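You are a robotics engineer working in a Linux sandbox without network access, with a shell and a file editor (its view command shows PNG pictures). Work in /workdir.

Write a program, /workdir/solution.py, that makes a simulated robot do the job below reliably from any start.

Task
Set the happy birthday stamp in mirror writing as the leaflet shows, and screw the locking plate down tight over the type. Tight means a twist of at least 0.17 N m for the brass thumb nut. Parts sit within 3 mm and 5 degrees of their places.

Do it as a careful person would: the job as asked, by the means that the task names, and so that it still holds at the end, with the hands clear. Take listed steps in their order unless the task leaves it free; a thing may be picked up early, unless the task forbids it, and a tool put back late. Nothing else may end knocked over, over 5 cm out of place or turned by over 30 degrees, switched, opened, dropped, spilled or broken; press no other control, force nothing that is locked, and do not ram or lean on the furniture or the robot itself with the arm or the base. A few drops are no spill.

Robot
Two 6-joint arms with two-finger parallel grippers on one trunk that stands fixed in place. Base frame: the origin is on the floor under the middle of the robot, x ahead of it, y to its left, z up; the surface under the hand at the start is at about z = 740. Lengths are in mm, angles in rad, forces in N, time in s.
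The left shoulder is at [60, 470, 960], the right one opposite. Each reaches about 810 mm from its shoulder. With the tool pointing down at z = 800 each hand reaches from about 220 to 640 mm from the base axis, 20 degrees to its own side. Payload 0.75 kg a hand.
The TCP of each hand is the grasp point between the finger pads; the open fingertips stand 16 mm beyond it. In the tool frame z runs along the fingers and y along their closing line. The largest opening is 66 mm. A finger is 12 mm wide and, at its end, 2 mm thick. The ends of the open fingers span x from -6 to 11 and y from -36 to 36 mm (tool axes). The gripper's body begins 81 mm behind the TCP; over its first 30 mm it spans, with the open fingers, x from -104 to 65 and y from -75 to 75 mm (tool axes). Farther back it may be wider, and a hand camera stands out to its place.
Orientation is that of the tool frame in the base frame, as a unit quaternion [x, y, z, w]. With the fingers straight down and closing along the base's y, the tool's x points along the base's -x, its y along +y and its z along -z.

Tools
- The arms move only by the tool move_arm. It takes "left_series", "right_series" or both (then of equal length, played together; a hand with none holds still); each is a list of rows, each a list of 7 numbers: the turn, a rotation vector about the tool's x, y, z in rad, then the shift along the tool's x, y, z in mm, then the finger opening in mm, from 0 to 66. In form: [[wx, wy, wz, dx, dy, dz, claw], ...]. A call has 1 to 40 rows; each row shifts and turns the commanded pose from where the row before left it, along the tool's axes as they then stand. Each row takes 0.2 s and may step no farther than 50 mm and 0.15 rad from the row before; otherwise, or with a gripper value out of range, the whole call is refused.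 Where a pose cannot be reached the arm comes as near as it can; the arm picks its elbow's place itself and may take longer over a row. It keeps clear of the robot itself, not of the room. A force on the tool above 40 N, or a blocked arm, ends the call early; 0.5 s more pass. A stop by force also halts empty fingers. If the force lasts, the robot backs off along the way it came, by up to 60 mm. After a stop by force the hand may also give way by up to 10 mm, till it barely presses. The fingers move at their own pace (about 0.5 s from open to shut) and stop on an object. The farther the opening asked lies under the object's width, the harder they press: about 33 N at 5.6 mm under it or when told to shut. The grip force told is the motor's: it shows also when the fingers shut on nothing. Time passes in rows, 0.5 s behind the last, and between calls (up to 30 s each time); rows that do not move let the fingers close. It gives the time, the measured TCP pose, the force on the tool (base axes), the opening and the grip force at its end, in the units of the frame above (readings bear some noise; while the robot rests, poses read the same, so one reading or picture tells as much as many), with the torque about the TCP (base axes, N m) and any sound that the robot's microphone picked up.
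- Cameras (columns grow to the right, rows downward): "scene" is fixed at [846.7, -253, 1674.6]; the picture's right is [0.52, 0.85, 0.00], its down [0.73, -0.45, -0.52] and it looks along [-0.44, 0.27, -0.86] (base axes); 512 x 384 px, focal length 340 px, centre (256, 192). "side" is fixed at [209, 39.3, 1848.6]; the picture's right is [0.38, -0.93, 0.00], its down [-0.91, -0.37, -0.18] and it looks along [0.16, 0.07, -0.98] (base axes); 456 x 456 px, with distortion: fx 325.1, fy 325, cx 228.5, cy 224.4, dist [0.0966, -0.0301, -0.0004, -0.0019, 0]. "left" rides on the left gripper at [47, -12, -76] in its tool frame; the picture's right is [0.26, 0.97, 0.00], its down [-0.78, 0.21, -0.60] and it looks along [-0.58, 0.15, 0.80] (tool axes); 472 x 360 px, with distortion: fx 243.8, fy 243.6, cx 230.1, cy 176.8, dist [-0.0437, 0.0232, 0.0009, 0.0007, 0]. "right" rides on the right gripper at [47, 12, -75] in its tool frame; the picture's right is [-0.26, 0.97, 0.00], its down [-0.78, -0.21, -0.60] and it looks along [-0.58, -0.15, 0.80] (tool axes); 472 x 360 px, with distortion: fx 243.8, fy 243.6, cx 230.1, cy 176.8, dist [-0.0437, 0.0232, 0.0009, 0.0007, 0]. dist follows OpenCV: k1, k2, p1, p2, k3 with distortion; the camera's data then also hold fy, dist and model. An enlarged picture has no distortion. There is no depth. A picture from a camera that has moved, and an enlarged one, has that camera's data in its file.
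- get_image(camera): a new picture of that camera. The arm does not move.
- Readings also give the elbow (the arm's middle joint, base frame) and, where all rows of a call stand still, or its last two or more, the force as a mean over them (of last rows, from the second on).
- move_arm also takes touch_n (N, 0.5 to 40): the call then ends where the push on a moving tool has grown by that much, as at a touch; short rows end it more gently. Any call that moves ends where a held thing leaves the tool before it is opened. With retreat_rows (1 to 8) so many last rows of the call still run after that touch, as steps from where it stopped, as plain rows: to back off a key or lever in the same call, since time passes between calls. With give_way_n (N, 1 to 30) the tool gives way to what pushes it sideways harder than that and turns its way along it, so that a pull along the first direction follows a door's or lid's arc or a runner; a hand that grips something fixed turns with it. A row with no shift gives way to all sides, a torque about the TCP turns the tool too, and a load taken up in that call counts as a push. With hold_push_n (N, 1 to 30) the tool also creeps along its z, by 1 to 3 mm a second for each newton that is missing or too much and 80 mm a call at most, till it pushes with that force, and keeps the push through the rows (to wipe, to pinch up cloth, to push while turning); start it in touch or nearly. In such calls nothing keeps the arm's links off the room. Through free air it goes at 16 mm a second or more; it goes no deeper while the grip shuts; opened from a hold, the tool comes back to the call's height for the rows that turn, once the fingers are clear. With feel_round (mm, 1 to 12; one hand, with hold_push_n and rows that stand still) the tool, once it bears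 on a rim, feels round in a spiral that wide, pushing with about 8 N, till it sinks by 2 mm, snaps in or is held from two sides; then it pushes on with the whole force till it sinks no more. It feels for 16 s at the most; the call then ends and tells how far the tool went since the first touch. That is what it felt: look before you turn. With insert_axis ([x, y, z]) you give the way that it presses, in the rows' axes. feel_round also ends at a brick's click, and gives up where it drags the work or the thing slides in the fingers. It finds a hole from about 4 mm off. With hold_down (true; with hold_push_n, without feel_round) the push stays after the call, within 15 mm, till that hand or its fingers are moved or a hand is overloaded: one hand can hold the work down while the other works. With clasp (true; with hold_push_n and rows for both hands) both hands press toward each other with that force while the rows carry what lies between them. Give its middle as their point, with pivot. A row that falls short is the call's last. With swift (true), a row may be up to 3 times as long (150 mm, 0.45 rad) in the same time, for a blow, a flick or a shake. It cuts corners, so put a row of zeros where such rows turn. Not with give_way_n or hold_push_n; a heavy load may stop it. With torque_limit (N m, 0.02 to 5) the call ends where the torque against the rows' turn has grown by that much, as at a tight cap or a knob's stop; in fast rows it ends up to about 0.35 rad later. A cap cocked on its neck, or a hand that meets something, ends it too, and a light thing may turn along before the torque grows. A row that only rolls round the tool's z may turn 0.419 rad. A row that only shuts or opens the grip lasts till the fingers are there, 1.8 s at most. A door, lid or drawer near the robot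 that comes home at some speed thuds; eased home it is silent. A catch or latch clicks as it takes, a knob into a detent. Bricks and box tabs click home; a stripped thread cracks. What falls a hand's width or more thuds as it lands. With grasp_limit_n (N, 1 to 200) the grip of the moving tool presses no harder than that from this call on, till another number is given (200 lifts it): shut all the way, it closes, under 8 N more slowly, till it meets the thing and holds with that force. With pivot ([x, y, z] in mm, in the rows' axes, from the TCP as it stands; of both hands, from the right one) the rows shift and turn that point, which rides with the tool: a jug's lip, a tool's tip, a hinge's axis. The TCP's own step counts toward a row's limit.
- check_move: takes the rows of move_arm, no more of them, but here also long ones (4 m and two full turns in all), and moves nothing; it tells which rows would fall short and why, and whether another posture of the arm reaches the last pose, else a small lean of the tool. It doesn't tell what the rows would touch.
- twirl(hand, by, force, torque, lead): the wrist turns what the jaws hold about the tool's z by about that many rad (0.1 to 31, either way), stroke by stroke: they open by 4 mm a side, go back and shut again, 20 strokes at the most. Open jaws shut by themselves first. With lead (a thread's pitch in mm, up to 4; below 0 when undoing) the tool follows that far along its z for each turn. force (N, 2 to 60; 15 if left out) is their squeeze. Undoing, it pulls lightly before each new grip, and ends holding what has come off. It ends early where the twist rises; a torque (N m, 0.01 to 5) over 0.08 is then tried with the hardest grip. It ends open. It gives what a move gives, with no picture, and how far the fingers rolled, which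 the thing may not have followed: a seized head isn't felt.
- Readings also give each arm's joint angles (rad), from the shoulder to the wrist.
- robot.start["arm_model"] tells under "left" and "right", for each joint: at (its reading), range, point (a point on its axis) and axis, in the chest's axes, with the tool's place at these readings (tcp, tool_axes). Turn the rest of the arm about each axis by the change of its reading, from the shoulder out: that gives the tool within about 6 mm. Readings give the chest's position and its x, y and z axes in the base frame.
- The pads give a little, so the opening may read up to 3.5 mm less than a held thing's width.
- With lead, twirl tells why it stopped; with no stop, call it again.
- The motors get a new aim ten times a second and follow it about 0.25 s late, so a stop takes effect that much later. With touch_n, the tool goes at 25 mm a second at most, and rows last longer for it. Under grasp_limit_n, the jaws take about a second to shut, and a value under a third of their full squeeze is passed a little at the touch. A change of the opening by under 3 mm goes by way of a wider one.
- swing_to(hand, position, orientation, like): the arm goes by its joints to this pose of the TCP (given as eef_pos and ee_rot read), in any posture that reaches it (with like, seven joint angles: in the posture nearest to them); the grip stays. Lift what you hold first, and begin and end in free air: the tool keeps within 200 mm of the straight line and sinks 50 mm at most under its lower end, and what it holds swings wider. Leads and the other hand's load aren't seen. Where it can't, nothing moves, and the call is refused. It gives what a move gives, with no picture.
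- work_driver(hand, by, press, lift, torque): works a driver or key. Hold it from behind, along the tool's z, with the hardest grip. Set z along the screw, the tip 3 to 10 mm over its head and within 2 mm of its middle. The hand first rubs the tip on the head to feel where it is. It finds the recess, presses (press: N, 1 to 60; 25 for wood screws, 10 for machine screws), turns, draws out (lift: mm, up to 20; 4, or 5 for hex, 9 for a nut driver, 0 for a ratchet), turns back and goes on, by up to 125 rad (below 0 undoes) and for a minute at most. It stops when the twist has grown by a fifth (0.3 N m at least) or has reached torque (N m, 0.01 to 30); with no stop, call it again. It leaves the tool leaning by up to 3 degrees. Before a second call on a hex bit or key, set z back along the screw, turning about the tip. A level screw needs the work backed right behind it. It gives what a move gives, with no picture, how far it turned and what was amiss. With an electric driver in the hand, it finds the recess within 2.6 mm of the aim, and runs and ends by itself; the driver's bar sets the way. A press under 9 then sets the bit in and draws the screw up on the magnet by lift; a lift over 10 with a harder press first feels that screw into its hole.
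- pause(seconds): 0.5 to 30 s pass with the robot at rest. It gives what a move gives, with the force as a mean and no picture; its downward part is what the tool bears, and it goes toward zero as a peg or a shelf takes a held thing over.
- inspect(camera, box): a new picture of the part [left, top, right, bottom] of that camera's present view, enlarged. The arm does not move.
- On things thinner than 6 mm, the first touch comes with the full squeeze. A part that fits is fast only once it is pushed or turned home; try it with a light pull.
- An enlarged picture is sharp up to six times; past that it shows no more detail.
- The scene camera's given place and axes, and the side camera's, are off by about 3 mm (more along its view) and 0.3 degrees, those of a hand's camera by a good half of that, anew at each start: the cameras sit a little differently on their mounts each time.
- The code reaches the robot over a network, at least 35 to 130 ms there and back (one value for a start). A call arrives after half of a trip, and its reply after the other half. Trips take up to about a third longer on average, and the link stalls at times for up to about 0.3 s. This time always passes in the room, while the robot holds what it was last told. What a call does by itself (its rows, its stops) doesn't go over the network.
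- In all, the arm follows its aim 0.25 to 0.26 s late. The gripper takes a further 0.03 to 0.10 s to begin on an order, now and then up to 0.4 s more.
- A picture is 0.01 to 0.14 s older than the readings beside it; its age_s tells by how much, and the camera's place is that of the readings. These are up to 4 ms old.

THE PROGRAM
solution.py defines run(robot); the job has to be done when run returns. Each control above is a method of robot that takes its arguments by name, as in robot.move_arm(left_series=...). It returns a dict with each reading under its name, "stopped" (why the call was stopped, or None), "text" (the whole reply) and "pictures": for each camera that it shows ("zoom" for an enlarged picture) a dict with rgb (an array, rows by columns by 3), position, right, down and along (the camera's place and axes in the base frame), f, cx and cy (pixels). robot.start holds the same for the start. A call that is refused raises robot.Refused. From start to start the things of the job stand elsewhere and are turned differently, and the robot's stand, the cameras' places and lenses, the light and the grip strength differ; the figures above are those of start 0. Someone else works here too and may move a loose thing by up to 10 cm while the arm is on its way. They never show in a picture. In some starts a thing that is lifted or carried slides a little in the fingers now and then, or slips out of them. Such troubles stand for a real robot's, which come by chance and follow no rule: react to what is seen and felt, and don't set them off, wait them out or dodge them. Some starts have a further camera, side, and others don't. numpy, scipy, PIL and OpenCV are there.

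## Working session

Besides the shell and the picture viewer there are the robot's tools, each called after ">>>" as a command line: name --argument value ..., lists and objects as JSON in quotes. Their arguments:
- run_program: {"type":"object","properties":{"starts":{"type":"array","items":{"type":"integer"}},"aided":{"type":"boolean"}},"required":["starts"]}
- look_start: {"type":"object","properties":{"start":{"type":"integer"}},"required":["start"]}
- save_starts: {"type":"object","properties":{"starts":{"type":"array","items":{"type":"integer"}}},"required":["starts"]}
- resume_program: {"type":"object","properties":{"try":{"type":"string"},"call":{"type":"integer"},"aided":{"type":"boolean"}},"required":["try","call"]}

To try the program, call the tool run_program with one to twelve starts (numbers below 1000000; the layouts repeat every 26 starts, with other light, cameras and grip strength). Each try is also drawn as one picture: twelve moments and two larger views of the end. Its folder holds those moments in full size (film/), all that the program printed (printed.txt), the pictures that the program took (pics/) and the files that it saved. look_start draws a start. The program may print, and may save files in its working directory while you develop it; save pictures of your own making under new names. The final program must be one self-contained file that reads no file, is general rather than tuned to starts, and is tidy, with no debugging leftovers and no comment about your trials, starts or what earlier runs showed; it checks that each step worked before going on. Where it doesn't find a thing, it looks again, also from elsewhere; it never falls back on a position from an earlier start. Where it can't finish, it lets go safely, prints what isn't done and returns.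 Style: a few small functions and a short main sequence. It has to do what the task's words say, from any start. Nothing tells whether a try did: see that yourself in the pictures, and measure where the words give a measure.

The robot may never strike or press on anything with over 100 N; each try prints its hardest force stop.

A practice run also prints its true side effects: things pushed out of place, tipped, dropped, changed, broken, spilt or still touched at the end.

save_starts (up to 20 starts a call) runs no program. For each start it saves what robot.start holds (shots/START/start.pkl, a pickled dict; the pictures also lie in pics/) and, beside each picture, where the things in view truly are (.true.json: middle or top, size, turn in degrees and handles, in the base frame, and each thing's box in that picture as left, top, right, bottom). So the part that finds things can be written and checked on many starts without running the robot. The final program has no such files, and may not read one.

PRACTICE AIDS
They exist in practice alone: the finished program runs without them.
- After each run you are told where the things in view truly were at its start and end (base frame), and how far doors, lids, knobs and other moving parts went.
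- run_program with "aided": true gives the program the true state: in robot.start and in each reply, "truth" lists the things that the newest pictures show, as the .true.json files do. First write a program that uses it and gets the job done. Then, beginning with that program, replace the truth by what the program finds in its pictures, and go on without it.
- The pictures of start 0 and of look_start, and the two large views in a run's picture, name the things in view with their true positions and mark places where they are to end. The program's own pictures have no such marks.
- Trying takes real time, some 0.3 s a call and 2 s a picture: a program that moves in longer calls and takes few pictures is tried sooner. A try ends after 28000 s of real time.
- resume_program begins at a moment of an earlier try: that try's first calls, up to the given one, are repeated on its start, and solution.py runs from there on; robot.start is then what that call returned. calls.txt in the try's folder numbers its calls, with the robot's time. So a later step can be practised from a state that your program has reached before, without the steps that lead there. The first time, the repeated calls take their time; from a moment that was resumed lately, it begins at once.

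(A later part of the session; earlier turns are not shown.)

```bash
cd /workdir && cat src/i_skills.py src/j_main.py
```

```text
# ---------------------------------------------------------------- taking and putting

def refit(shape, view, pose, reach, spread):
    """A thing up to `reach` mm from where it is expected: how well it is seen, and its pose."""
    scale = view.focal / norm(pose[:3, 3] - view.pose[:3, 3])
    found = [fit(shape, view, start, spread) for start in [pose] + search(shape, view, [pose], 4 * round(reach * scale / 4), 4, 1)]
    return best(found if shape is PLATE else [(support(shape, view, pose), pose) for _, pose in found])


def settle(arm, pose, claw=None):
    """Moves the tool straight to a pose and takes out what is left sideways with the wrist."""
    for _ in range(2):
        arm.line(pose, claw)
        tip = apply(arm.pose, 12 * Z)
        miss = apply(pose, 12 * Z) - tip
        say("  settle", miss)
        if abs(miss[2]) < 2:
            break
    if norm(miss[:2]) > 1.3:
        arm.play([arm.aim + arm.trim(tip, miss)])


def check_load(bench, view, loose=False):
    """Measures how the load sits in the fingers, more freely if it may sit `loose`; False if it is gone."""
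    arm, load = bench.load
    if arm.gap < 8:
        say("  GONE", arm.gap)
        bench.load = None
        return False
    pose, axes, pivot = arm.pose @ load.pose, arm.pose[:3, :3], arm.pose @ shift(2, 0, 12)
    if load.shape is TYPE:
        view.hide(apply(pose, corners_of([(-9, -8, 8), (9, 8, 34)])), False)

    def rated(score, seen):
        sure, name, _ = read_glyph(view, seen) if load.shape is TYPE and load.name else (0, None, None)
        return score * (min(1, sure / 0.65) * (name == load.name) if name else 1), seen

    spread = (2, 1, 2, 0.012, 0.015, 0.012) if loose else (0.4, 0.3, 0.4, 0.006, 0.012, 0.006)
    score, seen = rated(*fit(load.shape, view, pose, spread, axes=axes))
    if score < 0.45 or loose:
        poses = [pivot @ spin(Y * a) @ inv(pivot) @ pose for a in rad(np.arange(-24, 25, 4) if score < 0.45 else [0])]
        poses = search(load.shape, view, poses, 32, 4, 4)
        other = best(rated(*fit(load.shape, view, p, (3, 3, 3, 0.012, 0.04, 0.012), axes=axes)) for p in poses)
        if other[0] > max(score + 0.1 * (not loose), 0.5) and abs((other[1] - pose)[:3, 3] @ axes[:, 1]) < 3:
            score, seen = other
    say("  held", score, deg(inv(pose) @ seen), arm.gap)
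    if score > 0.4:
        load.pose = inv(arm.pose) @ seen
    return True


def look_again(bench, arm, thing, pose):
    """Checks from close by that a thing is at a pose, and enters it as it is seen. False if it is not there."""
    view = bench.look_at(arm, apply(pose, thing.shape.middle), 1 if thing.shape is PLATE else 1.5)
    score, seen = refit(thing.shape, view, pose, 12, (8, 8, 6, 0.04, 0.04, 0.1))
    note("hover", view, [(thing.shape, seen)], score)
    say("  hover", score, deg(inv(pose) @ seen))
    bench.things = [other for other in bench.things if other is not thing]
    if score > 0.4:
        thing.score = 0
        bench.update(thing, view, score, seen)
    elif thing.shape is PLATE:
        thing.pose = bench.locate(PLATE, pose, "plate")
    else:
        bench.observe(view)
        return False
    bench.things.append(thing)
    return score > 0.4


def pick(bench, thing, goals):
    """Takes a thing. Gives where it is to go and whether that is one of the goals, or None if it is not in the hand."""
    for _ in range(4):
        cost, arm, tool, k, destination, final = plan(bench, thing, goals)
        say("plan", thing.name, thing.middle().round(), arm.name, cost, final, "tilt", np.degrees(np.arccos(-tool[2, 2])), k)
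        if not np.isfinite(cost):
            raise GaveUp(f"the {thing.name or 'type'} is out of reach")
        bench.travel(arm, backed(tool), 66)
        before, name = thing.pose, thing.name
        if not look_again(bench, arm, thing, before) or thing.name != name:
            return None
        change = untwist(inv(before) @ thing.pose)
        if norm(change[:3]) < 10 and norm(change[3:]) < 0.12:
            break
    tool, grasps, lying = thing.pose @ inv(before) @ tool, GRASPS[thing.shape], thing.pose
    width, grasp = grasps.widths[k], grasps.poses[k]
    if thing.shape is PLATE:
        settle(arm, shift(0, 0, 10) @ tool)
    settle(arm, tool, min(66, width + 19))
    arm.grip(0)
    if abs(arm.gap + 1 - width) > 2.5:
        say("  missed", arm.gap)
        arm.grip(min(66, width + 19))
        arm.line(backed(arm.pose))
        return None
    held, grip = inv(arm.pose) @ lying, apply(grasp, (2, 0, 10))
    turn = rot(np.cross(held[:3, :3] @ grasp[:3, 1], Y)) @ held[:3, :3]
    thing.pose, bench.load = frame(turn, apply(held, grip) * [1, 0, 1]) @ shift(*-grip), (arm, thing)
    if thing.shape is not PLATE or final:
        arm.line(shift(0, 0, HOVER) @ arm.pose)
        view = bench.look_at(arm, apply(arm.pose, 16 * Z), 1 if thing.shape is PLATE else 2)
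        kept = check_load(bench, view, True)
        note("lifted", view, [(thing.shape, arm.pose @ thing.pose)])
        if not kept:
            thing.pose = lying
            return None
    bench.things.remove(thing)
    return destination, final


def let_go(arm, play):
    """Opens the fingers by `play` a side and draws the hand back."""
    arm.grip(min(66, arm.gap + 2 * play + 1.2))
    arm.line(backed(arm.pose))


def put_down(bench, pose):
    """Sets the load down, or slides the plate on its battens, and looks how it lies."""
    arm, load = bench.load
    if load.shape is not PLATE or norm((arm.pose @ load.pose - pose)[:3, 3]) > 60:
        bench.travel(arm, shift(0, 0, HOVER) @ pose @ inv(load.pose))
        if not check_load(bench, bench.look_at(arm, apply(arm.pose, 16 * Z), 2)):
            return
    arm.line(shift(0, 0, 0 if load.shape is PLATE else -3) @ pose @ inv(load.pose), pace=12)
    say("  put", deg(inv(pose) @ arm.pose @ load.pose))
    load.pose, bench.load = pose, None
    let_go(arm, 8)
    arm.grip(66)
    look_again(bench, arm, load, pose)


# ---------------------------------------------------------------- fitting parts to the holder

def track_holder(bench, view, point, turns=(-1.5, 0, 1.5)):
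    """Measures the holder anew, which may have shifted or turned a little about a point. False if it is not seen."""
    poses = [shift(*point) @ spin(Z * turn) @ shift(*-point) @ bench.holder for turn in rad(turns)]
    poses = [bench.holder] + search(bench.stamp, view, poses, 28, 3, 2)
    score, holder = best(fit(bench.stamp, view, pose, (4, 4, 4, 0.008, 0.008, 0.03)) for pose in poses)
    say("  holder", score, deg(inv(bench.holder) @ holder))
    if score > 0.3:
        bench.holder = level(holder, holder[2, 3])
    return score > 0.3


def sight(bench, goal, zoom, loose=False):
    """Takes a picture and gives the load's pose relative to its goal, or None if the load or the holder is gone."""
    arm, load = bench.load
    view = bench.look_at(arm, apply(arm.pose, 30 * Z), zoom)
    if not check_load(bench, view, loose):
        return None
    pose = arm.pose @ load.pose
    view.blocks = [(pose, load.shape.boxes + [[-0.7], [0.7]])]
    seen = track_holder(bench, view, pose[:3, 3])
    say("   load", deg(inv(bench.holder @ goal) @ pose))
    note("sight", view, [(load.shape, pose), (bench.stamp, bench.holder)], 0, arm.name, arm.joints, arm.aim, goal)
    return untwist(inv(bench.holder @ goal) @ pose) if seen else None


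def over(bench, goal, height, aside=0):
    """The tool's pose that holds the load above its goal."""
    return bench.holder @ shift(aside, 0, height) @ goal @ inv(bench.load[1].pose)


def arrive(bench, goal, height, zoom, aside=0):
    """Brings the load above its goal and gives its offset from it; looks for the holder if that has been moved."""
    arm = bench.load[0]
    for _ in range(3):
        bench.travel(arm, over(bench, goal, height, aside))
        offset = sight(bench, goal, zoom, True)
        if offset is not None or not bench.load:
            return offset
        bench.holder = level(bench.locate(bench.stamp, bench.holder, "holder"), BOARD)
    return None


def press_in(bench, goal, offset, entry, depth, radius, sway=0.0):
    """Lowers the load, now at `offset` from its goal, to the height `entry` and works it `depth` down from there."""
    arm, load = bench.load
    foot = (arm.pose @ load.pose)[:3, 3]
    arm.wiggle_down(foot, apply(bench.holder @ goal, entry * Z) - foot, -offset[5] * (load.shape is not NUT), depth, radius, sway)


def insert(bench, goal):
    """Lowers the held type into its pocket, steering by the hand's camera. True if it is seated."""
    arm, entry, pressed = bench.load[0], RIM - FLOOR, 0
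    aside = 3 * np.sign([goal[0, 3] - t.pose[0, 3] for t in bench.placed if norm(t.pose[:3, 3] - goal[:3, 3]) < 20]).sum()
    offset = arrive(bench, goal, HOVER + 2, 1.4, aside)
    for _ in range(14):
        if offset is None:
            return False
        if offset[2] < 2 and norm(offset[:2]) < 2:
            return True
        if offset[2] > entry + 7 or norm(offset[:2]) > 4.5 or pressed % 2:
            if offset[2] < entry + 3:
                arm.line(over(bench, goal, entry + 14, aside / 2))
            arm.line(over(bench, goal, entry + 3.5, aside / 3))
            pressed += pressed % 2
        else:
            press_in(bench, goal, offset, entry, 5, 2.4 + 0.2 * pressed, 0.004 * pressed)
            pressed += 1
        offset = sight(bench, goal, 1.7)
    return False


def lay_plate(bench, goal):
    """Lowers the held plate over the types and studs. True if it is down."""
    arm, entry = bench.load[0], FLOOR + 31 - goal[2, 3]
    offset = arrive(bench, goal, HOVER, 1.1)
    for _ in range(14):
        if offset is None:
            return False
        if offset[2] < 3:
            return True
        if offset[2] < entry - 6:
            press_in(bench, goal, offset, offset[2] - 2, offset[2] - 1, 1.5, 0.01)
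        elif offset[2] > entry + 9 or norm(offset[:2]) > 4 or abs(offset[5]) > 0.03:
            arm.line(over(bench, goal, entry + 6))
        else:
            press_in(bench, goal, offset, entry, 9, 2, 0.015)
        offset = sight(bench, goal, 1.1)
    return False


def start_nut(bench, goal):
    """Puts the held nut on a stud. True if it has slipped over the stud's end."""
    arm, pressed = bench.load[0], 0
    offset = arrive(bench, goal, 25, 1.3)
    for _ in range(12):
        if offset is None:
            return False
        if offset[2] < -3 and norm(offset[:2]) < 3:
            return True
        if offset[2] > 7 or norm(offset[:2]) > 4 or pressed % 2:
            if offset[2] < 3:
                arm.line(shift(0, 0, 14) @ arm.pose)
            arm.line(over(bench, goal, 4))
            pressed += pressed % 2
        else:
            press_in(bench, goal, offset, 0, 5, 1.8 + 0.2 * pressed)
            pressed += 1
        offset = sight(bench, goal, 1.3)
    return False


# ---------------------------------------------------------------- screwing

def see_nut(bench, arm, x, height):
    """Looks at the nut on the stud at `x`, expected at a height. Gives its pose, or None if it is not there."""
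    stud = bench.holder @ shift(x, 0, height)
    view = arm.look(stud[:3, 3], 1.3)
    view.blocks = [(stud, NUT.boxes)]
    track_holder(bench, view, stud[:3, 3], np.arange(-12, 12.1, 2))
    view.blocks = []
    score, nut = refit(NUT, view, bench.holder @ shift(x, 0, height), 5, (3, 3, 3, 0.02, 0.02, 0.01))
    note("nut", view, [(NUT, nut), (bench.stamp, bench.holder)], score)
    say("  nut", score, deg(inv(bench.holder) @ nut), deg(inv(arm.pose) @ nut)[:3])
    return nut if score > 0.3 and norm((nut - bench.holder @ shift(x, 0, 0))[:2, 3]) < 4 else None


def run_down(bench, arm, x):
    """Spins the nut down its stud, nearly a turn at a stroke. True if it has met the plate."""
    height, met = STUD_TOP - 6, False
    arm.roll(2.75, 0.4, 0, torque_limit=0.08)
    for _ in range(18):
        arm.roll(-2.75, 0.4, 38)
        nut = see_nut(bench, arm, x, height)
        if nut is None:
            return False
        height = (inv(bench.holder) @ nut)[2, 3]
        if met and height < NUT_SEAT + 1.8:
            return True
        tip = apply(arm.pose, 12 * Z)
        miss = apply(nut, 5.5 * Z) - tip
        arm.play([arm.aim + arm.trim(tip, miss * (norm(miss[:2]) > 1.2), 0, np.clip(1 - miss[2], 0, 4) * (miss[2] < 0))])
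        met = arm.roll(2.75, 0.4 if height > NUT_SEAT + 3 else 0.145, 0, torque_limit=0.07)["stopped"]
        if met:
            arm.follow([arm.joints], 38)
    return False


def grip_stud(bench, arm, x, upright):
    """Takes hold of a stud or the nut on it; if `upright`, with the tool vertical and its slim side toward the other stud."""
    pose, grasps = shift(x, 0, NUT_SEAT + 0.5 + 3 * (not upright)), GRASPS[NUT]
    costs, tools = rate(bench, bench.relief(), NUT, bench.holder @ pose, 8)
    costs = costs[bench.arms.index(arm)]
    if upright:
        costs += 10 * grasps.final + 100 * np.sign(x) * grasps.poses[:, 0, 0]
    k = np.argmin(costs)
    if not np.isfinite(costs[k]):
        raise GaveUp("a stud is out of reach")
    bench.fly(arm, backed(tools[k]), 66)
    if not track_holder(bench, arm.look(apply(bench.holder, pose[:3, 3]), 1.1), tools[k][:3, 3], np.arange(-6, 6.1, 2)):
        return False
    settle(arm, bench.holder @ pose @ grasps.poses[k], 42)
    arm.grip(0)
    say("  stud", arm.name, arm.gap, arm.rolled(), k)
    return arm.gap > 3


def tighten(arm):
    """Turns the gripped nut in small steps until the wrist feels enough twist. True if it is tight."""
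    middle, twists = np.clip(arm.rolled(), -2.6, 2.6), [0, 0, 0, 0]
    for _ in range(120):
        if arm.rolled() > middle + 0.33:
            arm.roll(middle - 0.35, 0.4, 36)
            arm.grip(0)
        reply = arm.roll(arm.rolled() + (0.05 if max(twists[-2:]) > 0.11 else 0.12), 0.06, 0)
        twists.append(reply[arm.name + "_wrist_torque"][2])
        if min(twists[-2:]) > FIRM or min(twists[-4:]) > LEAST:
            say("  twists", np.array(twists))
            return True
    say("  twists", np.array(twists))
    return False


# ---------------------------------------------------------------- the job

def get_bearings(bench):
    """Finds holder, plate, board and leaflet, calibrates both arms, and looks over the table."""
    robot, middle = bench.robot, np.array([490.0, 20, BOARD])
    for arm in bench.arms:
        arm.resync()
        arm.follow([arm.solve(arm.home())], 66)
    close, wide = fixed_views(robot, middle, 480), fixed_views(robot, middle + 130 * X, 900)
    found = [best(anywhere(HOLDER, view, middle - 30 * X, np.arange(0, 360, 2.5), 160) for view in close),
             best(anywhere(PLATE, view, middle + (95, 0, 8), np.arange(0, 180, 2.5), 160) for view in close),
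             best(anywhere(WORK_BOARD, view, middle, np.arange(-12, 12.1), 140) for view in wide)]
    bench.board, bench.battens = level(found[2][1], BOARD), level(found[1][1], BOARD + 8)
    found.append(best(anywhere(LEAFLET, view, apply(bench.board, 200 * X), np.arange(-25, 25.1), 90, spin(-Y * rad(60))) for view in wide))
    bench.leaflet = found[3][1]
    for view in close + wide:
        note("fixed", view, [(s, f[1]) for s, f in zip((HOLDER, PLATE, WORK_BOARD, LEAFLET), found)])
    say("fixed", *[np.r_[f[0], f[1][:2, 3]] for f in found])
    bench.holder = calibrate(bench.arms, level(found[0][1], BOARD))
    bench.lost = bench.holder[:3, 3]
    error = shift(*(bench.holder - found[0][1])[:2, 3], 0)
    bench.board, bench.battens, bench.leaflet = error @ bench.board, error @ bench.battens, error @ bench.leaflet
    bench.things.append(Thing(PLATE, bench.battens, "plate"))
    say("cal", deg(bench.holder), STATE["resid"].std(0), len(STATE["resid"]))
    for point in bench.tiles():
        bench.visit(point, 300)
    say("survey", len(bench.things), *[f"{t.name}{t.middle().round().astype(int).tolist()}" for t in bench.things])


def find(bench, name, goal):
    """The loose part of that name, else a type that is still unread; looks round until there is one."""
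    shoulder = min((arm.shoulder for arm in bench.arms), key=lambda shoulder: norm(shoulder - goal))
    if name == "plate" and not any(thing.shape is PLATE for thing in bench.things):
        bench.things.append(Thing(PLATE, bench.locate(PLATE, shift(*bench.lost), name), name))
    for point in [None, bench.lost] + sorted(bench.tiles(), key=lambda tile: norm(tile - bench.lost)):
        if point is not None:
            bench.visit(point, 300)
        for wanted in (name, None) if name in STROKES else (name,):
            things = [t for t in bench.things if t.name == wanted]
            if things:
                return min(things, key=lambda thing: norm(thing.middle() - shoulder))
    raise GaveUp(f"no {name} is to be seen")


def fetch(bench, name, goals):
    """Gets a part into a hand that can bring it to one of the goals (in the holder's frame). Gives that goal."""
    for _ in range(14):
        thing = find(bench, name, apply(bench.holder, goals[0][:3, 3]))
        bench.lost = thing.middle()
        move = pick(bench, thing, [bench.holder @ goal for goal in goals] if thing.name else [])
        if move and move[1]:
            return inv(bench.holder) @ move[0]
        if move:
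            bench.lost = move[0][:3, 3]
            put_down(bench, move[0])
    raise GaveUp(f"the {name} could not be taken")


def set_aside(bench):
    """Lifts the load off the holder and puts it down on a free place."""
    arm, load = bench.load
    arm.line(shift(0, 0, HOVER) @ arm.pose)
    pose = arm.pose @ load.pose
    if load.shape is PLATE:
        poses = [bench.battens @ spin(Z * turn) for turn in (0, np.pi)]
    else:
        poses = [standing(load.shape, rot(Z * (heading(pose) + turn)), spot)
                 for spot in free_spots(bench, bench.relief()) for turn in (0, 0.8, -0.8)]
    room = arm.solutions(np.array(poses) @ inv(load.pose))[1]
    put_down(bench, poses[np.argmax(np.minimum(room, 20))])


def is_seated(bench, arm, part, goal):
    """Looks at a part that the hand has just let go of. If it is not in its place, it counts as loose again."""
    view = bench.look_at(arm, apply(bench.holder @ goal, 16 * Z), 1 if part.shape is PLATE else 1.5)
    score, seen = refit(part.shape, view, bench.holder @ goal, 3, (3, 3, 3, 0.03, 0.03, 0.03))
    offset = untwist(inv(bench.holder @ goal) @ seen)
    note("set", view, [(part.shape, seen)], score)
    say("SET", part.name, score, deg(inv(bench.holder @ goal) @ seen), read_glyph(view, seen)[:2] if part.shape is TYPE else "")
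    return True


def mount(bench, name, goals, lower, drop=0):
    """Brings a part to one of its goals by `lower`, and lets it go there. Gives the arm that did it."""
    for _ in range(5):
        goal = fetch(bench, name, goals)
        arm, part = bench.load
        if lower(bench, goal):
            bench.load = None
            if part.shape is NUT:
                done = run_down(bench, arm, goal[0, 3])
                let_go(arm, 3)
            else:
                let_go(arm, 5.5)
                done = is_seated(bench, arm, part, shift(0, 0, -drop) @ goal)
            if done:
                return bench.place(Thing(part.shape, shift(0, 0, -drop) @ goals[0], name))
        bench.lost = arm.pose[:3, 3] * [1, 1, 0] + BOARD * Z
        if bench.load:
            set_aside(bench)
    raise GaveUp(f"the {name} would not go into its place")


def turned(pose, count):
    return [pose @ spin(Z * 2 * np.pi * k / count) for k in range(count)]


def set_types(bench):
    pockets = iter(POCKETS)
    for step in LEAFLET_STEPS:
        for name, pocket in sorted(zip(step, pockets), key=lambda pair: abs(pair[1][0])):
            if not any(norm(t.pose[:2, 3] - pocket) < 1 for t in bench.placed):
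                checkpoint(bench)
                mount(bench, name, turned(shift(*pocket, FLOOR), 2 if name in SYMMETRIC else 1), insert)


def studs(bench):
    """Each arm with the stud on its side."""
    return list(zip(bench.arms, sorted(STUDS, key=lambda x: apply(bench.holder, x * X)[1])))


def draw_near(bench):
    """Slides each end of the holder toward the robot until the hand on that side can stand upright over its stud."""
    for arm, x in studs(bench) * 3:
        span = (apply(bench.holder, x * X) - arm.shoulder)[:2]
        if norm(span) > 591:
            bench.park(arm)
            if grip_stud(bench, arm, x, False):
                arm.line(shift(np.sqrt(584 ** 2 - span[1] ** 2) - span[0], 0, 0) @ arm.pose, pace=8)
                pivot = bench.holder @ shift(-x, 0, 0)
                stud = apply(inv(pivot) @ arm.pose, 12 * Z)
                bench.holder = pivot @ spin(Z * np.arctan(stud[1] / stud[0])) @ shift(x, 0, 0)
            let_go(arm, 15)
            stud = apply(bench.holder, x * X)
            if not track_holder(bench, arm.look(stud, 1.1), stud, np.arange(-6, 6.1, 2)):
                bench.holder = level(bench.locate(bench.stamp, bench.holder, "holder"), BOARD)


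def screw_down(bench):
    draw_near(bench)
    for x in STUDS:
        checkpoint(bench)
        mount(bench, "nut", turned(shift(x, 0, STUD_TOP), 12), start_nut, STUD_TOP - NUT_SEAT)
    checkpoint(bench)
    for arm, x in studs(bench):
        if not grip_stud(bench, arm, x, True):
            raise GaveUp("a nut could not be gripped")
    tight = [tighten(arm) for arm in bench.arms]
    for arm in bench.arms:
        arm.grip(42)
    for arm in bench.arms:
        arm.line(backed(arm.pose))
    if not all(tight):
        raise GaveUp("a nut is not tight")
```

```bash
cd /workdir && cat src/a_geom.py src/c_things.py src/d_arm.py src/g_world.py
```

```text
import itertools

import cv2
import numpy as np
from scipy.optimize import least_squares
from scipy.spatial.transform import Rotation

X, Y, Z = np.eye(3)
DOWN = np.diag([-1.0, 1.0, -1.0])
rad, norm = np.radians, np.linalg.norm


# ---------------------------------------------------------------- poses (4 x 4, mm)

def rot(vector):
    return cv2.Rodrigues(np.asarray(vector, float))[0]


def frame(turn=np.eye(3), place=(0, 0, 0)):
    pose = np.eye(4)
    pose[:3, :3], pose[:3, 3] = turn, place
    return pose


def shift(*place):
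    return frame(place=place)


def spin(vector):
    return frame(rot(vector))


def inv(pose):
    return frame(pose[:3, :3].T, -pose[:3, :3].T @ pose[:3, 3])


def apply(pose, points):
    return np.asarray(points, float) @ pose[:3, :3].T + pose[:3, 3]


def twist(step):
    return frame(rot(step[3:]), step[:3])


def untwist(pose):
    turn = pose[:3, :3]
    sine = (turn - turn.T)[[2, 0, 1], [1, 2, 0]] / 2
    angle = np.arctan2(norm(sine), (np.trace(turn) - 1) / 2)
    vector = sine / np.sinc(angle / np.pi) if angle < 3 else cv2.Rodrigues(turn.copy())[0].ravel()
    return np.r_[pose[:3, 3], vector]


def heading(pose):
    return np.arctan2(pose[1, 0], pose[0, 0])


# ---------------------------------------------------------------- the things

TABLE, BOARD, RIM, FLOOR, NUT_SEAT, STUD_TOP = 740, 749, 17, 12, 22, 38
LEAST, FIRM = 0.26, 0.31        # N m as the wrist reads them, friction included: tight if held for long, or if held at all
LEAFLET_STEPS = [["leaf", "flower", "H", "A", "P"], ["P", "Y", "flower", "leaf"], ["B", "I", "R", "T"], ["H", "D", "A", "Y"]]
POCKETS = [((n - 1) * 8.4 - i * 16.8, y) for n, y in ((9, 16.8), (8, -16.8)) for i in range(n)]
STUDS = (112, -112)
STROKES = {
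    "P": [[(4, -5), (4, 5), (-1.5, 5), (-3.5, 3.7), (-3.5, 0.7), (-1.5, -0.5), (4, -0.5)]],
    "Y": [[(-4, 5), (0, -0.2), (4, 5)], [(0, -0.2), (0, -5)]],
    "B": [[(-1.5, 0.3), (-4, -1.3), (-4, -3.4), (-2, -5), (4, -5), (4, 5), (-1.5, 5), (-3.2, 3.6), (-3.2, 1.5), (-1.5, 0.3),
           (4, 0.3)]],
    "I": [[(-2.6, 5), (2.6, 5)], [(0, 5), (0, -5)], [(-2.6, -5), (2.6, -5)]],
    "H": [[(-4, -5), (-4, 5)], [(4, -5), (4, 5)], [(-4, 0), (4, 0)]],
    "A": [[(-4.1, -5), (0, 5), (4.1, -5)], [(-2.7, -2), (2.7, -2)]],
    "R": [[(4, -5), (4, 5), (-1.5, 5), (-3.5, 3.7), (-3.5, 0.8), (-1.5, -0.4), (4, -0.4)], [(-0.3, -0.5), (-4, -5)]],
    "T": [[(-4, 5), (4, 5)], [(0, 5), (0, -5)]],
    "D": [[(4, -5), (4, 5), (-0.5, 5), (-4, 2.3), (-4, -2.3), (-0.5, -5), (4, -5)]],
    "leaf": [[(x * (1 - y * y / 25), y) for y in range(-5, 6)] for x in (-2.6, -1.2, 1.2, 2.6)],
    "flower": [[(x + u, y + v) for u, v, _ in circle(1.1, 0)] for x, y, _ in circle(3.6, 0, n=12)[1::2]]
    + [[(0, 0), *[p[:2] for p in circle(0.8, 0)]]]}
SYMMETRIC = ("H", "I", "leaf", "flower")

TYPE_BOXES = np.array([[(-6.9, -10.85, 0), (6.9, 10.85, 5.9)], [(-6.9, -7.4, 5.9), (6.9, 7.4, 29.6)],
                       [(-6.1, -6.6, 29.6), (6.1, 6.6, 31.6)]])
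TYPE = Shape(box_lines(TYPE_BOXES[0]) + box_lines(TYPE_BOXES[1]) + rectangle(-6.1, 6.1, -6.6, 6.6, 31.6), TYPE_BOXES, 1.5)
NUT = Shape([line for z in (0, 10) for line in loop(circle(12.6, z, n=40)) + loop(circle(4.1, z, n=14))],
            [[(-x, -y, 0), (x, y, 10)] for x, y, _ in circle(12.6, 0, n=24)[1:6]], 3)
PLATE_LINES = ([line for z in (0, 4) for line in rectangle(-126, 126, -29, 29, z) + rectangle(-76.2, 76.2, 8.7, 24.9, z)
                + rectangle(-76.2, 76.2, -24.9, -8.7, z)] + [line for x in STUDS for line in loop(circle(3.9, 4, x, 8))])
PLATE_BOXES = np.array([[(-126, -29, 0), (-76.2, 29, 4)], [(76.2, -29, 0), (126, 29, 4)], [(-126, -8.7, 0), (126, 8.7, 4)],
                        [(-126, 24.9, 0), (126, 29, 4)], [(-126, -29, 0), (126, -24.9, 4)]])
PLATE = Shape(PLATE_LINES, PLATE_BOXES, 4)
WORK_BOARD = Shape(rectangle(-160, 160, -340, 340, 0), [[(-160, -340, -9), (160, 340, 0)]], 8)
LEAFLET = Shape(rectangle(0, 297, -210, 210, 0) + rectangle(197, 229, 73, 194, 0) + rectangle(27, 60, -195, -73, 0)
                + rectangle(104, 140, 83, 200, 0), [[(0, -210, -3), (297, 210, 0)]], 6)


def stamp_with(parts):
    """The holder with the parts that are in it."""
    lines = rectangle(-127, 127, -34.6, 34.6, RIM)[1:]
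    boxes = [[(-127, -34.6, 0), (127, 34.6, RIM)]] + [[(x - 3, -3, RIM), (x + 3, 3, STUD_TOP)] for x in STUDS]
    signed, free = rectangle(-99.2, 99.2, -34, -29.8, RIM + 0.5), set(POCKETS)
    for part in parts:
        place = part.pose[:3, 3]
        boxes += list(part.shape.boxes + place)
        free = {pocket for pocket in free if norm(place[:2] - pocket) > 1}
        lines += [line + place for line in {TYPE: box_lines(TYPE_BOXES[1]), PLATE: PLATE_LINES}.get(part.shape, [])]
    signed += [(b, a) for x, y in sorted(free) for a, b in rectangle(x - 7.65, x + 7.65, y - 11.6, y + 11.6, RIM)]
    return Shape(lines, boxes, 4, signed)


HOLDER = stamp_with([])


# ---------------------------------------------------------------- the arms

JOINTS = [0, 1, 3, 4, 5, 6]
LINKS = np.array([(0, 0, 0), (59.55, 0, 300), (0, 0, 300), (0, 0, 0), (0, 0, 0), (0, 0, 199.7)])
SAG = np.array([0, 4.1, 3, 12, 8, 0]) * 1e-5           # rad per mm of the hand's lever
STRAIGHTEST = 0.375                                    # the least elbow reading that the arm follows well
FRICTION = np.array([4.7, 11.6, 6.7, 1.3, 1.2, 6.5]) * 1e-3


def quaternion(pose):
    vector = untwist(pose)[3:]
    return [*map(float, vector * np.sinc(norm(vector) / 2 / np.pi) / 2), float(np.cos(norm(vector) / 2))]


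class Arm:
    """One arm. Poses are true ones: `offset` and `mount` hold what calibration found."""

    def __init__(self, robot, name):
        model = robot.start["arm_model"][name]
        self.robot, self.name, self.side = robot, name, 1 if name == "right" else -1
        self.shoulder = np.add(model["point"][1], np.round(robot.start["chest position"]))
        self.limits = np.array(model["range"])[JOINTS].T
        self.offset, self.way, self.claw, self.parked = np.zeros(6), np.zeros(6), 66, False
        self.read(robot.start)
        self.aim, self.lens = self.joints, robot.start["pictures"][name]
        self.mount = self.nominal_mount = inv(self.pose) @ camera_pose(self.lens)
        self.normal = np.tile(np.eye(2) * 2, (6, 1, 1))
        self.moment = 2 * np.c_[SAG * 300, FRICTION]

    def read(self, reply):
        self.joints = np.array(reply[self.name + "_joint angles"])[JOINTS]
        self.gap, self.pose = reply[self.name + "_finger_gap"], self.chain(self.joints + self.offset)[0]
        return reply

    def chain(self, joints):
        """The tool's pose, and each joint's axis and place."""
        turn, place, axes, places = np.eye(3), self.shoulder, [], []
        for angle, axis, link in zip(joints, (Z * self.side, Y, Y, Z * self.side, Y, Z * self.side), LINKS):
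            axes.append(turn @ axis)
            places.append(place)
            turn = turn @ rot(axis * angle)
            place = place + turn @ link
        return frame(turn, place), np.array(axes), np.array(places)

    def solutions(self, poses):
        """The joint readings for many tool poses, and the room left: mm of reach, or centiradians of a joint."""
        wrist, upper = poses[:, :3, 3] - LINKS[5, 2] * poses[:, :3, 2] - self.shoulder, norm(LINKS[1])
        span, crook = norm(wrist, axis=1), np.arctan2(LINKS[1, 0], LINKS[1, 2])
        reach = norm(upper * Z + rot(Y * (STRAIGHTEST + self.offset[2] - crook)) @ LINKS[2])
        waist, bend = np.arctan2(wrist[:, 1], wrist[:, 0]), np.arccos((np.minimum(span, reach) ** 2 - upper ** 2 - 9e4) / (600 * upper))
        lift = np.arccos(wrist[:, 2] / span) - np.arctan2(300 * np.sin(bend), upper + 300 * np.cos(bend))
        hand = Rotation.from_euler("ZY", np.c_[waist, lift + bend]).inv().as_matrix() @ poses[:, :3, :3]
        joints = np.c_[self.side * waist, lift - crook, bend + crook, self.side * np.arctan2(hand[:, 1, 2], hand[:, 0, 2]),
                       np.arccos(hand[:, 2, 2]), self.side * np.arctan2(hand[:, 2, 1], -hand[:, 2, 0])] - self.offset
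        angles = np.c_[joints - self.limits[0], self.limits[1] - joints, 1.8 - abs(joints[:, 3]), joints[:, 4] - 0.25]
        return joints, np.c_[reach - span, span - 130, 100 * angles - 3].min(1)

    def solve(self, pose, margin=1):
        joints, room = self.solutions(pose[None])
        return joints[0] if room[0] > margin else None

    def drag(self, joints):
        """What pulls each joint off its aim: the hand's lever and the way it last turned."""
        pose, axes, places = self.chain(joints)
        return np.c_[np.cross(axes, apply(pose, -110 * Z) - places)[:, 2] / 300, self.way]

    def gains(self):
        return np.linalg.solve(self.normal, self.moment[..., None])[..., 0]

    def play(self, aims, claw=None, **options):
        """Sends joint aims as rows, one row each unless it is too long."""
        self.claw, self.parked, rows = self.claw if claw is None else claw, False, []
        for start, end in zip([self.aim, *aims], aims):
            step = untwist(inv(self.chain(start)[0]) @ self.chain(end)[0])
            n = 1 + int(max(norm(step[:3]) / 48, norm(step[3:]) / (0.145 if any((end - start)[:5]) else 0.41)))
            rows += [[*(np.r_[step[3:], rot(-step[3:] * k / n) @ step[:3]] / n).round(7).tolist(), self.claw] for k in range(n)]
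        self.aim = aims[-1]
        for i in range(0, len(rows), 40):
            reply = self.read(self.robot.move_arm(**{self.name + "_series": rows[i:i + 40]}, **options))
            if reply["stopped"]:
                say("stopped", reply["stopped"])
                self.aim, self.way = self.joints, np.zeros(6)
                break
        return reply

    def follow(self, path, claw=None, pace=40, **options):
        """Goes through joint readings, easing out, with aims that allow for sag and friction."""
        path = np.array([self.joints, *path])
        fine = np.concatenate([np.linspace(a, b, 4, endpoint=False) for a, b in zip(path, path[1:])] + [path[-1:]])
        poses = [self.chain(joints)[0] for joints in fine]
        steps = np.array([untwist(inv(a) @ b) for a, b in zip(poses, poses[1:])])
        rows = np.r_[0, np.cumsum(np.maximum(norm(steps[:, :3], axis=1) / pace, norm(steps[:, 3:], axis=1) / 0.125))]
        ease = min(1, rows[-1]) * np.array([0.4, 0.1, 0])
        marks = np.r_[np.linspace(0, max(rows[-1] - 1, 0), int(np.ceil(rows[-1])))[1:], rows[-1] - ease]
        gains, anchor, aims = self.gains(), self.joints.copy(), []
        for joints in np.array([np.interp(marks, rows, column) for column in fine.T]).T:
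            turning = abs(joints - anchor) > 0.002
            self.way[turning], anchor[turning] = np.sign(joints - anchor)[turning], joints[turning]
            if not aims:
                aims.append(self.joints + (self.drag(self.joints) * gains).sum(1))
            aims.append(joints + (self.drag(joints) * gains).sum(1))
        reply = self.play(aims, claw, **options)
        if not reply["stopped"] and pace >= 40 and abs(self.joints - path[-1]).max() > 0.022:
            say("resync", (self.joints - path[-1]) * 1e3)
            self.resync()
        elif not reply["stopped"] and pace >= 40:
            drag = self.drag(self.joints) * (abs(path[-1] - path[-2]) > 0.01)[:, None]
            self.normal += drag[:, :, None] * drag[:, None]
            self.moment += drag * (self.aim - self.joints)[:, None]
        return reply

    def straight(self, start, end):
        """Joint readings along the straight line between two tool poses, as far as it is in reach."""
        step = untwist(inv(start) @ end)
        n = 1 + int(max(norm(step[:3]) / 12, norm(step[3:]) / 0.1))
        joints, room = self.solutions(np.array([start @ twist(step * k / n) for k in range(1, n + 1)]))
        return list(joints[room > -8]) or [self.joints]

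    def line(self, pose, claw=None, pace=15, **options):
        return self.follow(self.straight(self.pose, pose), claw, pace, **options)

    def rates(self, point):
        """How a point on the tool shifts and turns with each joint."""
        _, axes, places = self.chain(self.joints + self.offset)
        return np.c_[np.cross(axes, point - places), axes].T

    def trim(self, point, step, turn=0.0, sink=0.0):
        """Joint changes that move a point on the tool sideways and turn it, by the wrist, and sink it, by the shoulder."""
        rates, change = self.rates(point), np.zeros(6)
        change[1] = -sink / rates[2, 1]
        change[3:] = np.linalg.solve(rates[[0, 1, 5], 3:], np.r_[step[:2], turn] - rates[[0, 1, 5], 1] * change[1])
        return np.clip(change, -0.08, 0.08)

    def wiggle_down(self, point, miss, turn, depth, radius, sway):
        """Moves a point on the tool by `miss`, then presses it `depth` deeper while the wrist circles for the opening."""
        start = self.aim + self.trim(point, miss, turn, -miss[2])
        start[1] += (1 - self.way[1]) * self.gains()[1, 1]
        self.way[1], sink, aims = 1, self.trim(point, 0 * X, 0, depth), [(self.aim + start) / 2, start]
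        for k in range(15):
            size, share = min(1, (k + 2) / 8, (14 - k) / 2), np.full(6, k / 14)
            share[1] = min(1, (k + 1) * 1.7 / depth)
            aims.append(start + sink * share + size * self.trim(point, rot(Z * k * 1.05) @ X * radius, sway * np.sin(k * 1.7)))
        return self.play(aims)

    def rolled(self):
        return self.aim[5] * self.side

    def roll(self, angle, step, claw, **options):
        """Sets the fingers, then turns the last joint alone to `angle`, counted clockwise from above."""
        change = (angle - self.rolled()) * self.side
        turns = np.linspace(0, change, 1 + int(np.ceil(abs(change) / step)))
        return self.play([self.aim + np.eye(6)[5] * turn for turn in turns], claw, **options)

    def resync(self):
        """Sets the commanded pose anew, in free air."""
        pose = self.chain(self.aim)[0]
        self.read(self.robot.swing_to(hand=self.name, position=pose[:3, 3].tolist(), orientation=quaternion(pose)))

    def grip(self, claw, **options):
        return self.play([self.aim] * 2, claw, **options)

    def look(self, point, zoom):
        """An enlarged picture round a point, with the fingers masked."""
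        camera = self.pose @ self.mount
        reply = self.robot.inspect(camera=self.name, box=zoom_box(self.lens, camera, point, zoom))
        view = View(reply["pictures"]["zoom"], camera)
        for side, part in itertools.product((1, -1), FINGER):
            view.hide(apply(self.pose, (part + Y * (self.gap / 2 + 0.3)) * [1, side, 1]))
        return view

    def vantage(self, point, distance, yaw=0.0):
        """The steepest pose in reach from which the camera sees a point above the fingers."""
        home = np.cross(Z, self.shoulder - point)
        for lean in rad(np.arange(0, 70, 5)):
            turn = rot(home / norm(home) * lean) @ rot(Z * yaw) @ np.array([Y, X, -Z])
            pose = frame(turn, point) @ shift(0, 0, -distance) @ spin(-0.4 * X) @ inv(self.mount)
            if self.solve(pose, 8) is not None:
                return pose
        return None

    def home(self):
        return frame(DOWN, self.shoulder + [200, -40 * self.side, 40])


# ---------------------------------------------------------------- what lies where

class GaveUp(Exception):
    pass


class Thing:
    def __init__(self, shape, pose, name=None):
        self.shape, self.pose, self.name, self.score = shape, pose, name, 0

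    def middle(self):
        return apply(self.pose, self.shape.middle)

    def corners(self):
        return apply(self.pose, self.shape.corners)


class Relief:
    """The height of what stands on the table, on a 1 mm grid: as it is, and widened by 2, 6 and 20 mm."""

    def __init__(self, solids):
        height = np.full((1600, 1100), TABLE, "i2")
        for corners in sorted(solids, key=lambda corners: corners[:, 2].max()):
            hull = cv2.convexHull(np.round((corners[:, :2] + [0, 800]) * 8).astype("i4"))
            cv2.fillConvexPoly(height, hull, round(corners[:, 2].max()), shift=3)
        self.maps = [cv2.dilate(height, np.ones((2 * margin + 1,) * 2)) for margin in (0, 2, 5, 20)]

    def depth(self, points, margin):
        """How deep the deepest of the points is in it."""
        column, row = np.moveaxis(np.clip(points[..., :2] + [0.5, 800.5], 0, [1099, 1599]).astype(int), -1, 0)
        return (self.maps[margin][row, column] - points[..., 2]).max(-1)


class Bench:
    """All that is known of the work. `things` are the loose parts, `placed` those that are in the holder."""

    def __init__(self, robot):
        self.robot, self.arms = robot, [Arm(robot, name) for name in ("right", "left")]
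        self.things, self.placed, self.load, self.stamp = [], [], None, HOLDER
        self.holder = self.board = self.leaflet = self.battens = self.lost = None

    def place(self, part):
        self.placed.append(part)
        self.stamp = stamp_with([part for part in self.placed if part.shape is not NUT])

    def ground(self, point):
        return BOARD if (abs(apply(inv(self.board), point)[:2]) < (160, 340)).all() else TABLE

    def relief(self, without=None):
        solids = [corners_of([(0, -700, 0), (190, 700, 850)]), apply(self.board, WORK_BOARD.corners)]
        solids += [apply(self.leaflet, corners_of([(x, -215, 0), (x + 9, 215, 0)])) for x in range(0, 297, 9)]
        solids += [apply(self.battens, corners_of([(x - 6, -44, -8), (x + 6, 44, 0)])) for x in (-90, 90)]
        for thing in [Thing(self.stamp, self.holder)] + [t for t in self.things if t is not without]:
            solids += list(thing.corners().reshape(-1, 8, 3))
        return Relief(solids)

    def park(self, but=None):
        for arm in self.arms:
            if arm is not but and not arm.parked:
                self.fly(arm, arm.home())
                arm.parked = True

    def travel(self, arm, pose, claw=None):
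        """Takes a hand to a pose in free air; the other arm goes home first."""
        self.park(arm)
        return self.fly(arm, pose, claw)

    def fly(self, arm, pose, claw=None):
        """Moves an arm by its joints, lifted over all that is in the way."""
        relief, points = self.relief(), hand_points(np.array([20.0]), 23)[0]
        if self.load and self.load[0] is arm:
            points = np.r_[points, apply(self.load[1].pose, np.r_[self.load[1].shape.points, self.load[1].shape.corners])]
        end = arm.solutions(pose[None])[0][0]
        path = np.linspace(arm.joints, end, 2 + int(abs(end - arm.joints).max() / 0.08))
        for joints in path:
            for _ in range(4):
                hand = apply(arm.chain(joints + arm.offset)[0], points)
                lack = max(relief.depth(hand, 3) + 12, BOARD + 45 - hand[:, 2].min())
                joints[1] -= max(lack, 0) / norm(hand[0, :2] - arm.shoulder[:2])
        return arm.follow([*path, end], claw)

    def look_at(self, arm, point, zoom):
        """A hand's picture, in which the holder and what is in it block the sight."""
        view = arm.look(point, zoom)
        view.blocks = [(self.holder, self.stamp.boxes)]
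        return view

    def update(self, thing, view, score, pose):
        score += view.focal / norm(pose[:3, 3] - view.pose[:3, 3]) / 10
        if thing.shape is TYPE:
            sure, name, turned = read_glyph(view, pose)
            if sure > 0.62 and abs(turned[:3, 0] @ pose[:3, 0]) > 0.5:
                thing.name, thing.pose, thing.score = name, turned, score
                return
            if thing.name and pose[:3, 0] @ thing.pose[:3, 0] < 0:
                pose = pose @ spin(Z * np.pi)
        if score > thing.score:
            thing.pose, thing.score = pose @ shift(0, 0, 10) @ spin(X * np.pi) if thing.shape is NUT and pose[2, 2] < 0 else pose, score

    def observe(self, view, reach=18, besides=None):
        """Enters the types and nuts that a picture shows."""
        clear, scale = view.open.copy(), view.focal / norm(view.on_level(view.size / 2, BOARD) - view.pose[:3, 3])
        for shape, pose in [(self.stamp, self.holder), (LEAFLET, self.leaflet @ shift(12, 0, 0)), (PLATE, self.battens)]:
            view.hide(apply(pose, shape.corners * [1.03, 1.1 if shape is not LEAFLET else 1, 1]))
        for thing in [besides] if besides else []:
            view.hide(apply(thing.pose, (thing.shape.corners - thing.shape.middle) * 1.3 + thing.shape.middle))
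        spots, view.open, done = view.spots(min(scale, 3)), clear, []
        for pixel in spots[:12]:
            point = view.on_level(pixel, BOARD + 10)
            if apply(inv(self.board), point)[0] < -215 or any(norm(pixel - other) < 14 * scale for other in done):
                continue
            score, shape, pose = identify(view, pixel, self.ground(point), reach)
            if score > 0.36:
                middle = apply(pose, shape.middle)
                done.append(view.project(middle))
                near = [t for t in self.things if t.shape is shape and norm((t.middle() - middle)[:2]) < 17]
                if not near:
                    near = [Thing(shape, pose, "nut" if shape is NUT else None)]
                    self.things += near
                self.update(near[0], view, score, pose)
        note("observe", view, [(t.shape, t.pose) for t in self.things])

    def visit(self, point, distance):
        """Looks at a place with the nearer hand."""
        for arm in sorted(self.arms, key=lambda arm: norm(arm.shoulder - point)):
            pose = arm.vantage(point, distance)
            if pose is not None:
                self.travel(arm, pose, 66)
                return self.observe(self.look_at(arm, point, 2.4 if distance > 200 else 1.6))

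    def locate(self, shape, guess, name):
        """Looks from several sides for the holder or the plate, which is no longer where it was."""
        point = guess[:3, 3]
        for yaw, arm in itertools.product((0, 1.2, -1.2), sorted(self.arms, key=lambda arm: norm(arm.shoulder - point))):
            pose = arm.vantage(point, 320, yaw)
            if pose is not None:
                self.travel(arm, pose)
                view = arm.look(point, 1.2)
                score, seen = anywhere(shape, view, point, np.arange(0, 360, 2.5), 130)
                note("locate", view, [(shape, seen)], score)
                say("locate", name, score, deg(seen))
                if score > 0.35:
                    return fit(shape, view, seen, (6, 6, 6, 0.05, 0.05, 0.05))[1]
        raise GaveUp(f"the {name} is not to be seen")

    def tiles(self):
        """Places that cover the table, in an order that is quick to go through."""
        return [apply(self.board, (x, side * y, 15)) for side in (-1, 1) for i, y in enumerate((410, 245, 80))
                for x in (-145, -25, 95, 215)[::(-1) ** i]]
```

>>> resume_program --try "018_start0" --call 83

```text
start 0: the program ran to its end; ended at 661 s after 224 calls; force stops 0; side effects: none; picture: runs/028_start0/film.png
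truly, at the start (base frame, mm): greeting stamp holder middle [410.0, -15.0, 768.0], turned -90.0 degrees; leaf type middle [345.0, 86.0, 766.0], turned -137.0 degrees; flower type middle [418.0, 324.0, 766.0], turned 56.0 degrees; letter h type middle [508.0, 321.0, 766.0], turned 2.0 degrees; letter a type middle [450.0, 377.0, 757.0], turned 92.0 degrees; letter p type middle [286.0, -76.0, 766.0], turned 42.0 degrees; letter p type middle [339.0, -137.0, 766.0], turned 25.0 degrees; letter y type middle [323.0, -293.0, 766.0], turned -84.0 degrees; flower type middle [400.0, 162.0, 766.0], turned 42.0 degrees; leaf type middle [628.0, 224.0, 755.0], turned -82.0 degrees; letter b type middle [504.0, -262.0, 766.0], turned 144.0 degrees; letter i type middle [481.0, -119.0, 766.0], turned -117.0 degrees; letter r type middle [250.0, 247.0, 757.0], turned 103.0 degrees; letter t type middle [497.0, 137.0, 766.0], turned 172.0 degrees; letter h type middle [281.0, -127.0, 766.0], turned 63.0 degrees; letter d type middle [284.0, 67.0, 766.0], turned 171.0 degrees
truly, at the end (base frame, mm): greeting stamp holder middle [407.0, -8.0, 768.0], turned -91.0 degrees; leaf type middle [345.0, 86.0, 766.0], turned -137.0 degrees; flower type middle [418.0, 324.0, 766.0], turned 55.0 degrees; letter h type middle [508.0, 321.0, 766.0], turned 2.0 degrees; letter a type middle [450.0, 377.0, 757.0], turned 92.0 degrees; letter p type middle [286.0, -76.0, 766.0], turned 42.0 degrees; letter p type middle [339.0, -137.0, 766.0], turned 25.0 degrees; letter y type middle [323.0, -293.0, 766.0], turned -84.0 degrees; flower type middle [400.0, 162.0, 766.0], turned 42.0 degrees; leaf type middle [628.0, 224.0, 755.0], turned -82.0 degrees; letter b type middle [504.0,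 -262.0, 766.0], turned 144.0 degrees; letter i type middle [481.0, -119.0, 766.0], turned -118.0 degrees; letter r type middle [250.0, 247.0, 757.0], turned 103.0 degrees; letter t type middle [497.0, 137.0, 766.0], turned 172.0 degrees; letter h type middle [281.0, -127.0, 766.0], turned 63.0 degrees; letter d type middle [284.0, 67.0, 766.0], turned 170.0 degrees
n run
    try: f(Spy(robot))
         ~^^^^^^^^^^^^
  File "solution.py", line 1476, in run
    screw_down(bench)
    ~~~~~~~~~~^^^^^^^
  File "solution.py", line 1412, in screw_down
    raise GaveUp("a nut is not tight")
<run_path>.GaveUp: a nut is not tight

cpu 39 t 661.2
```

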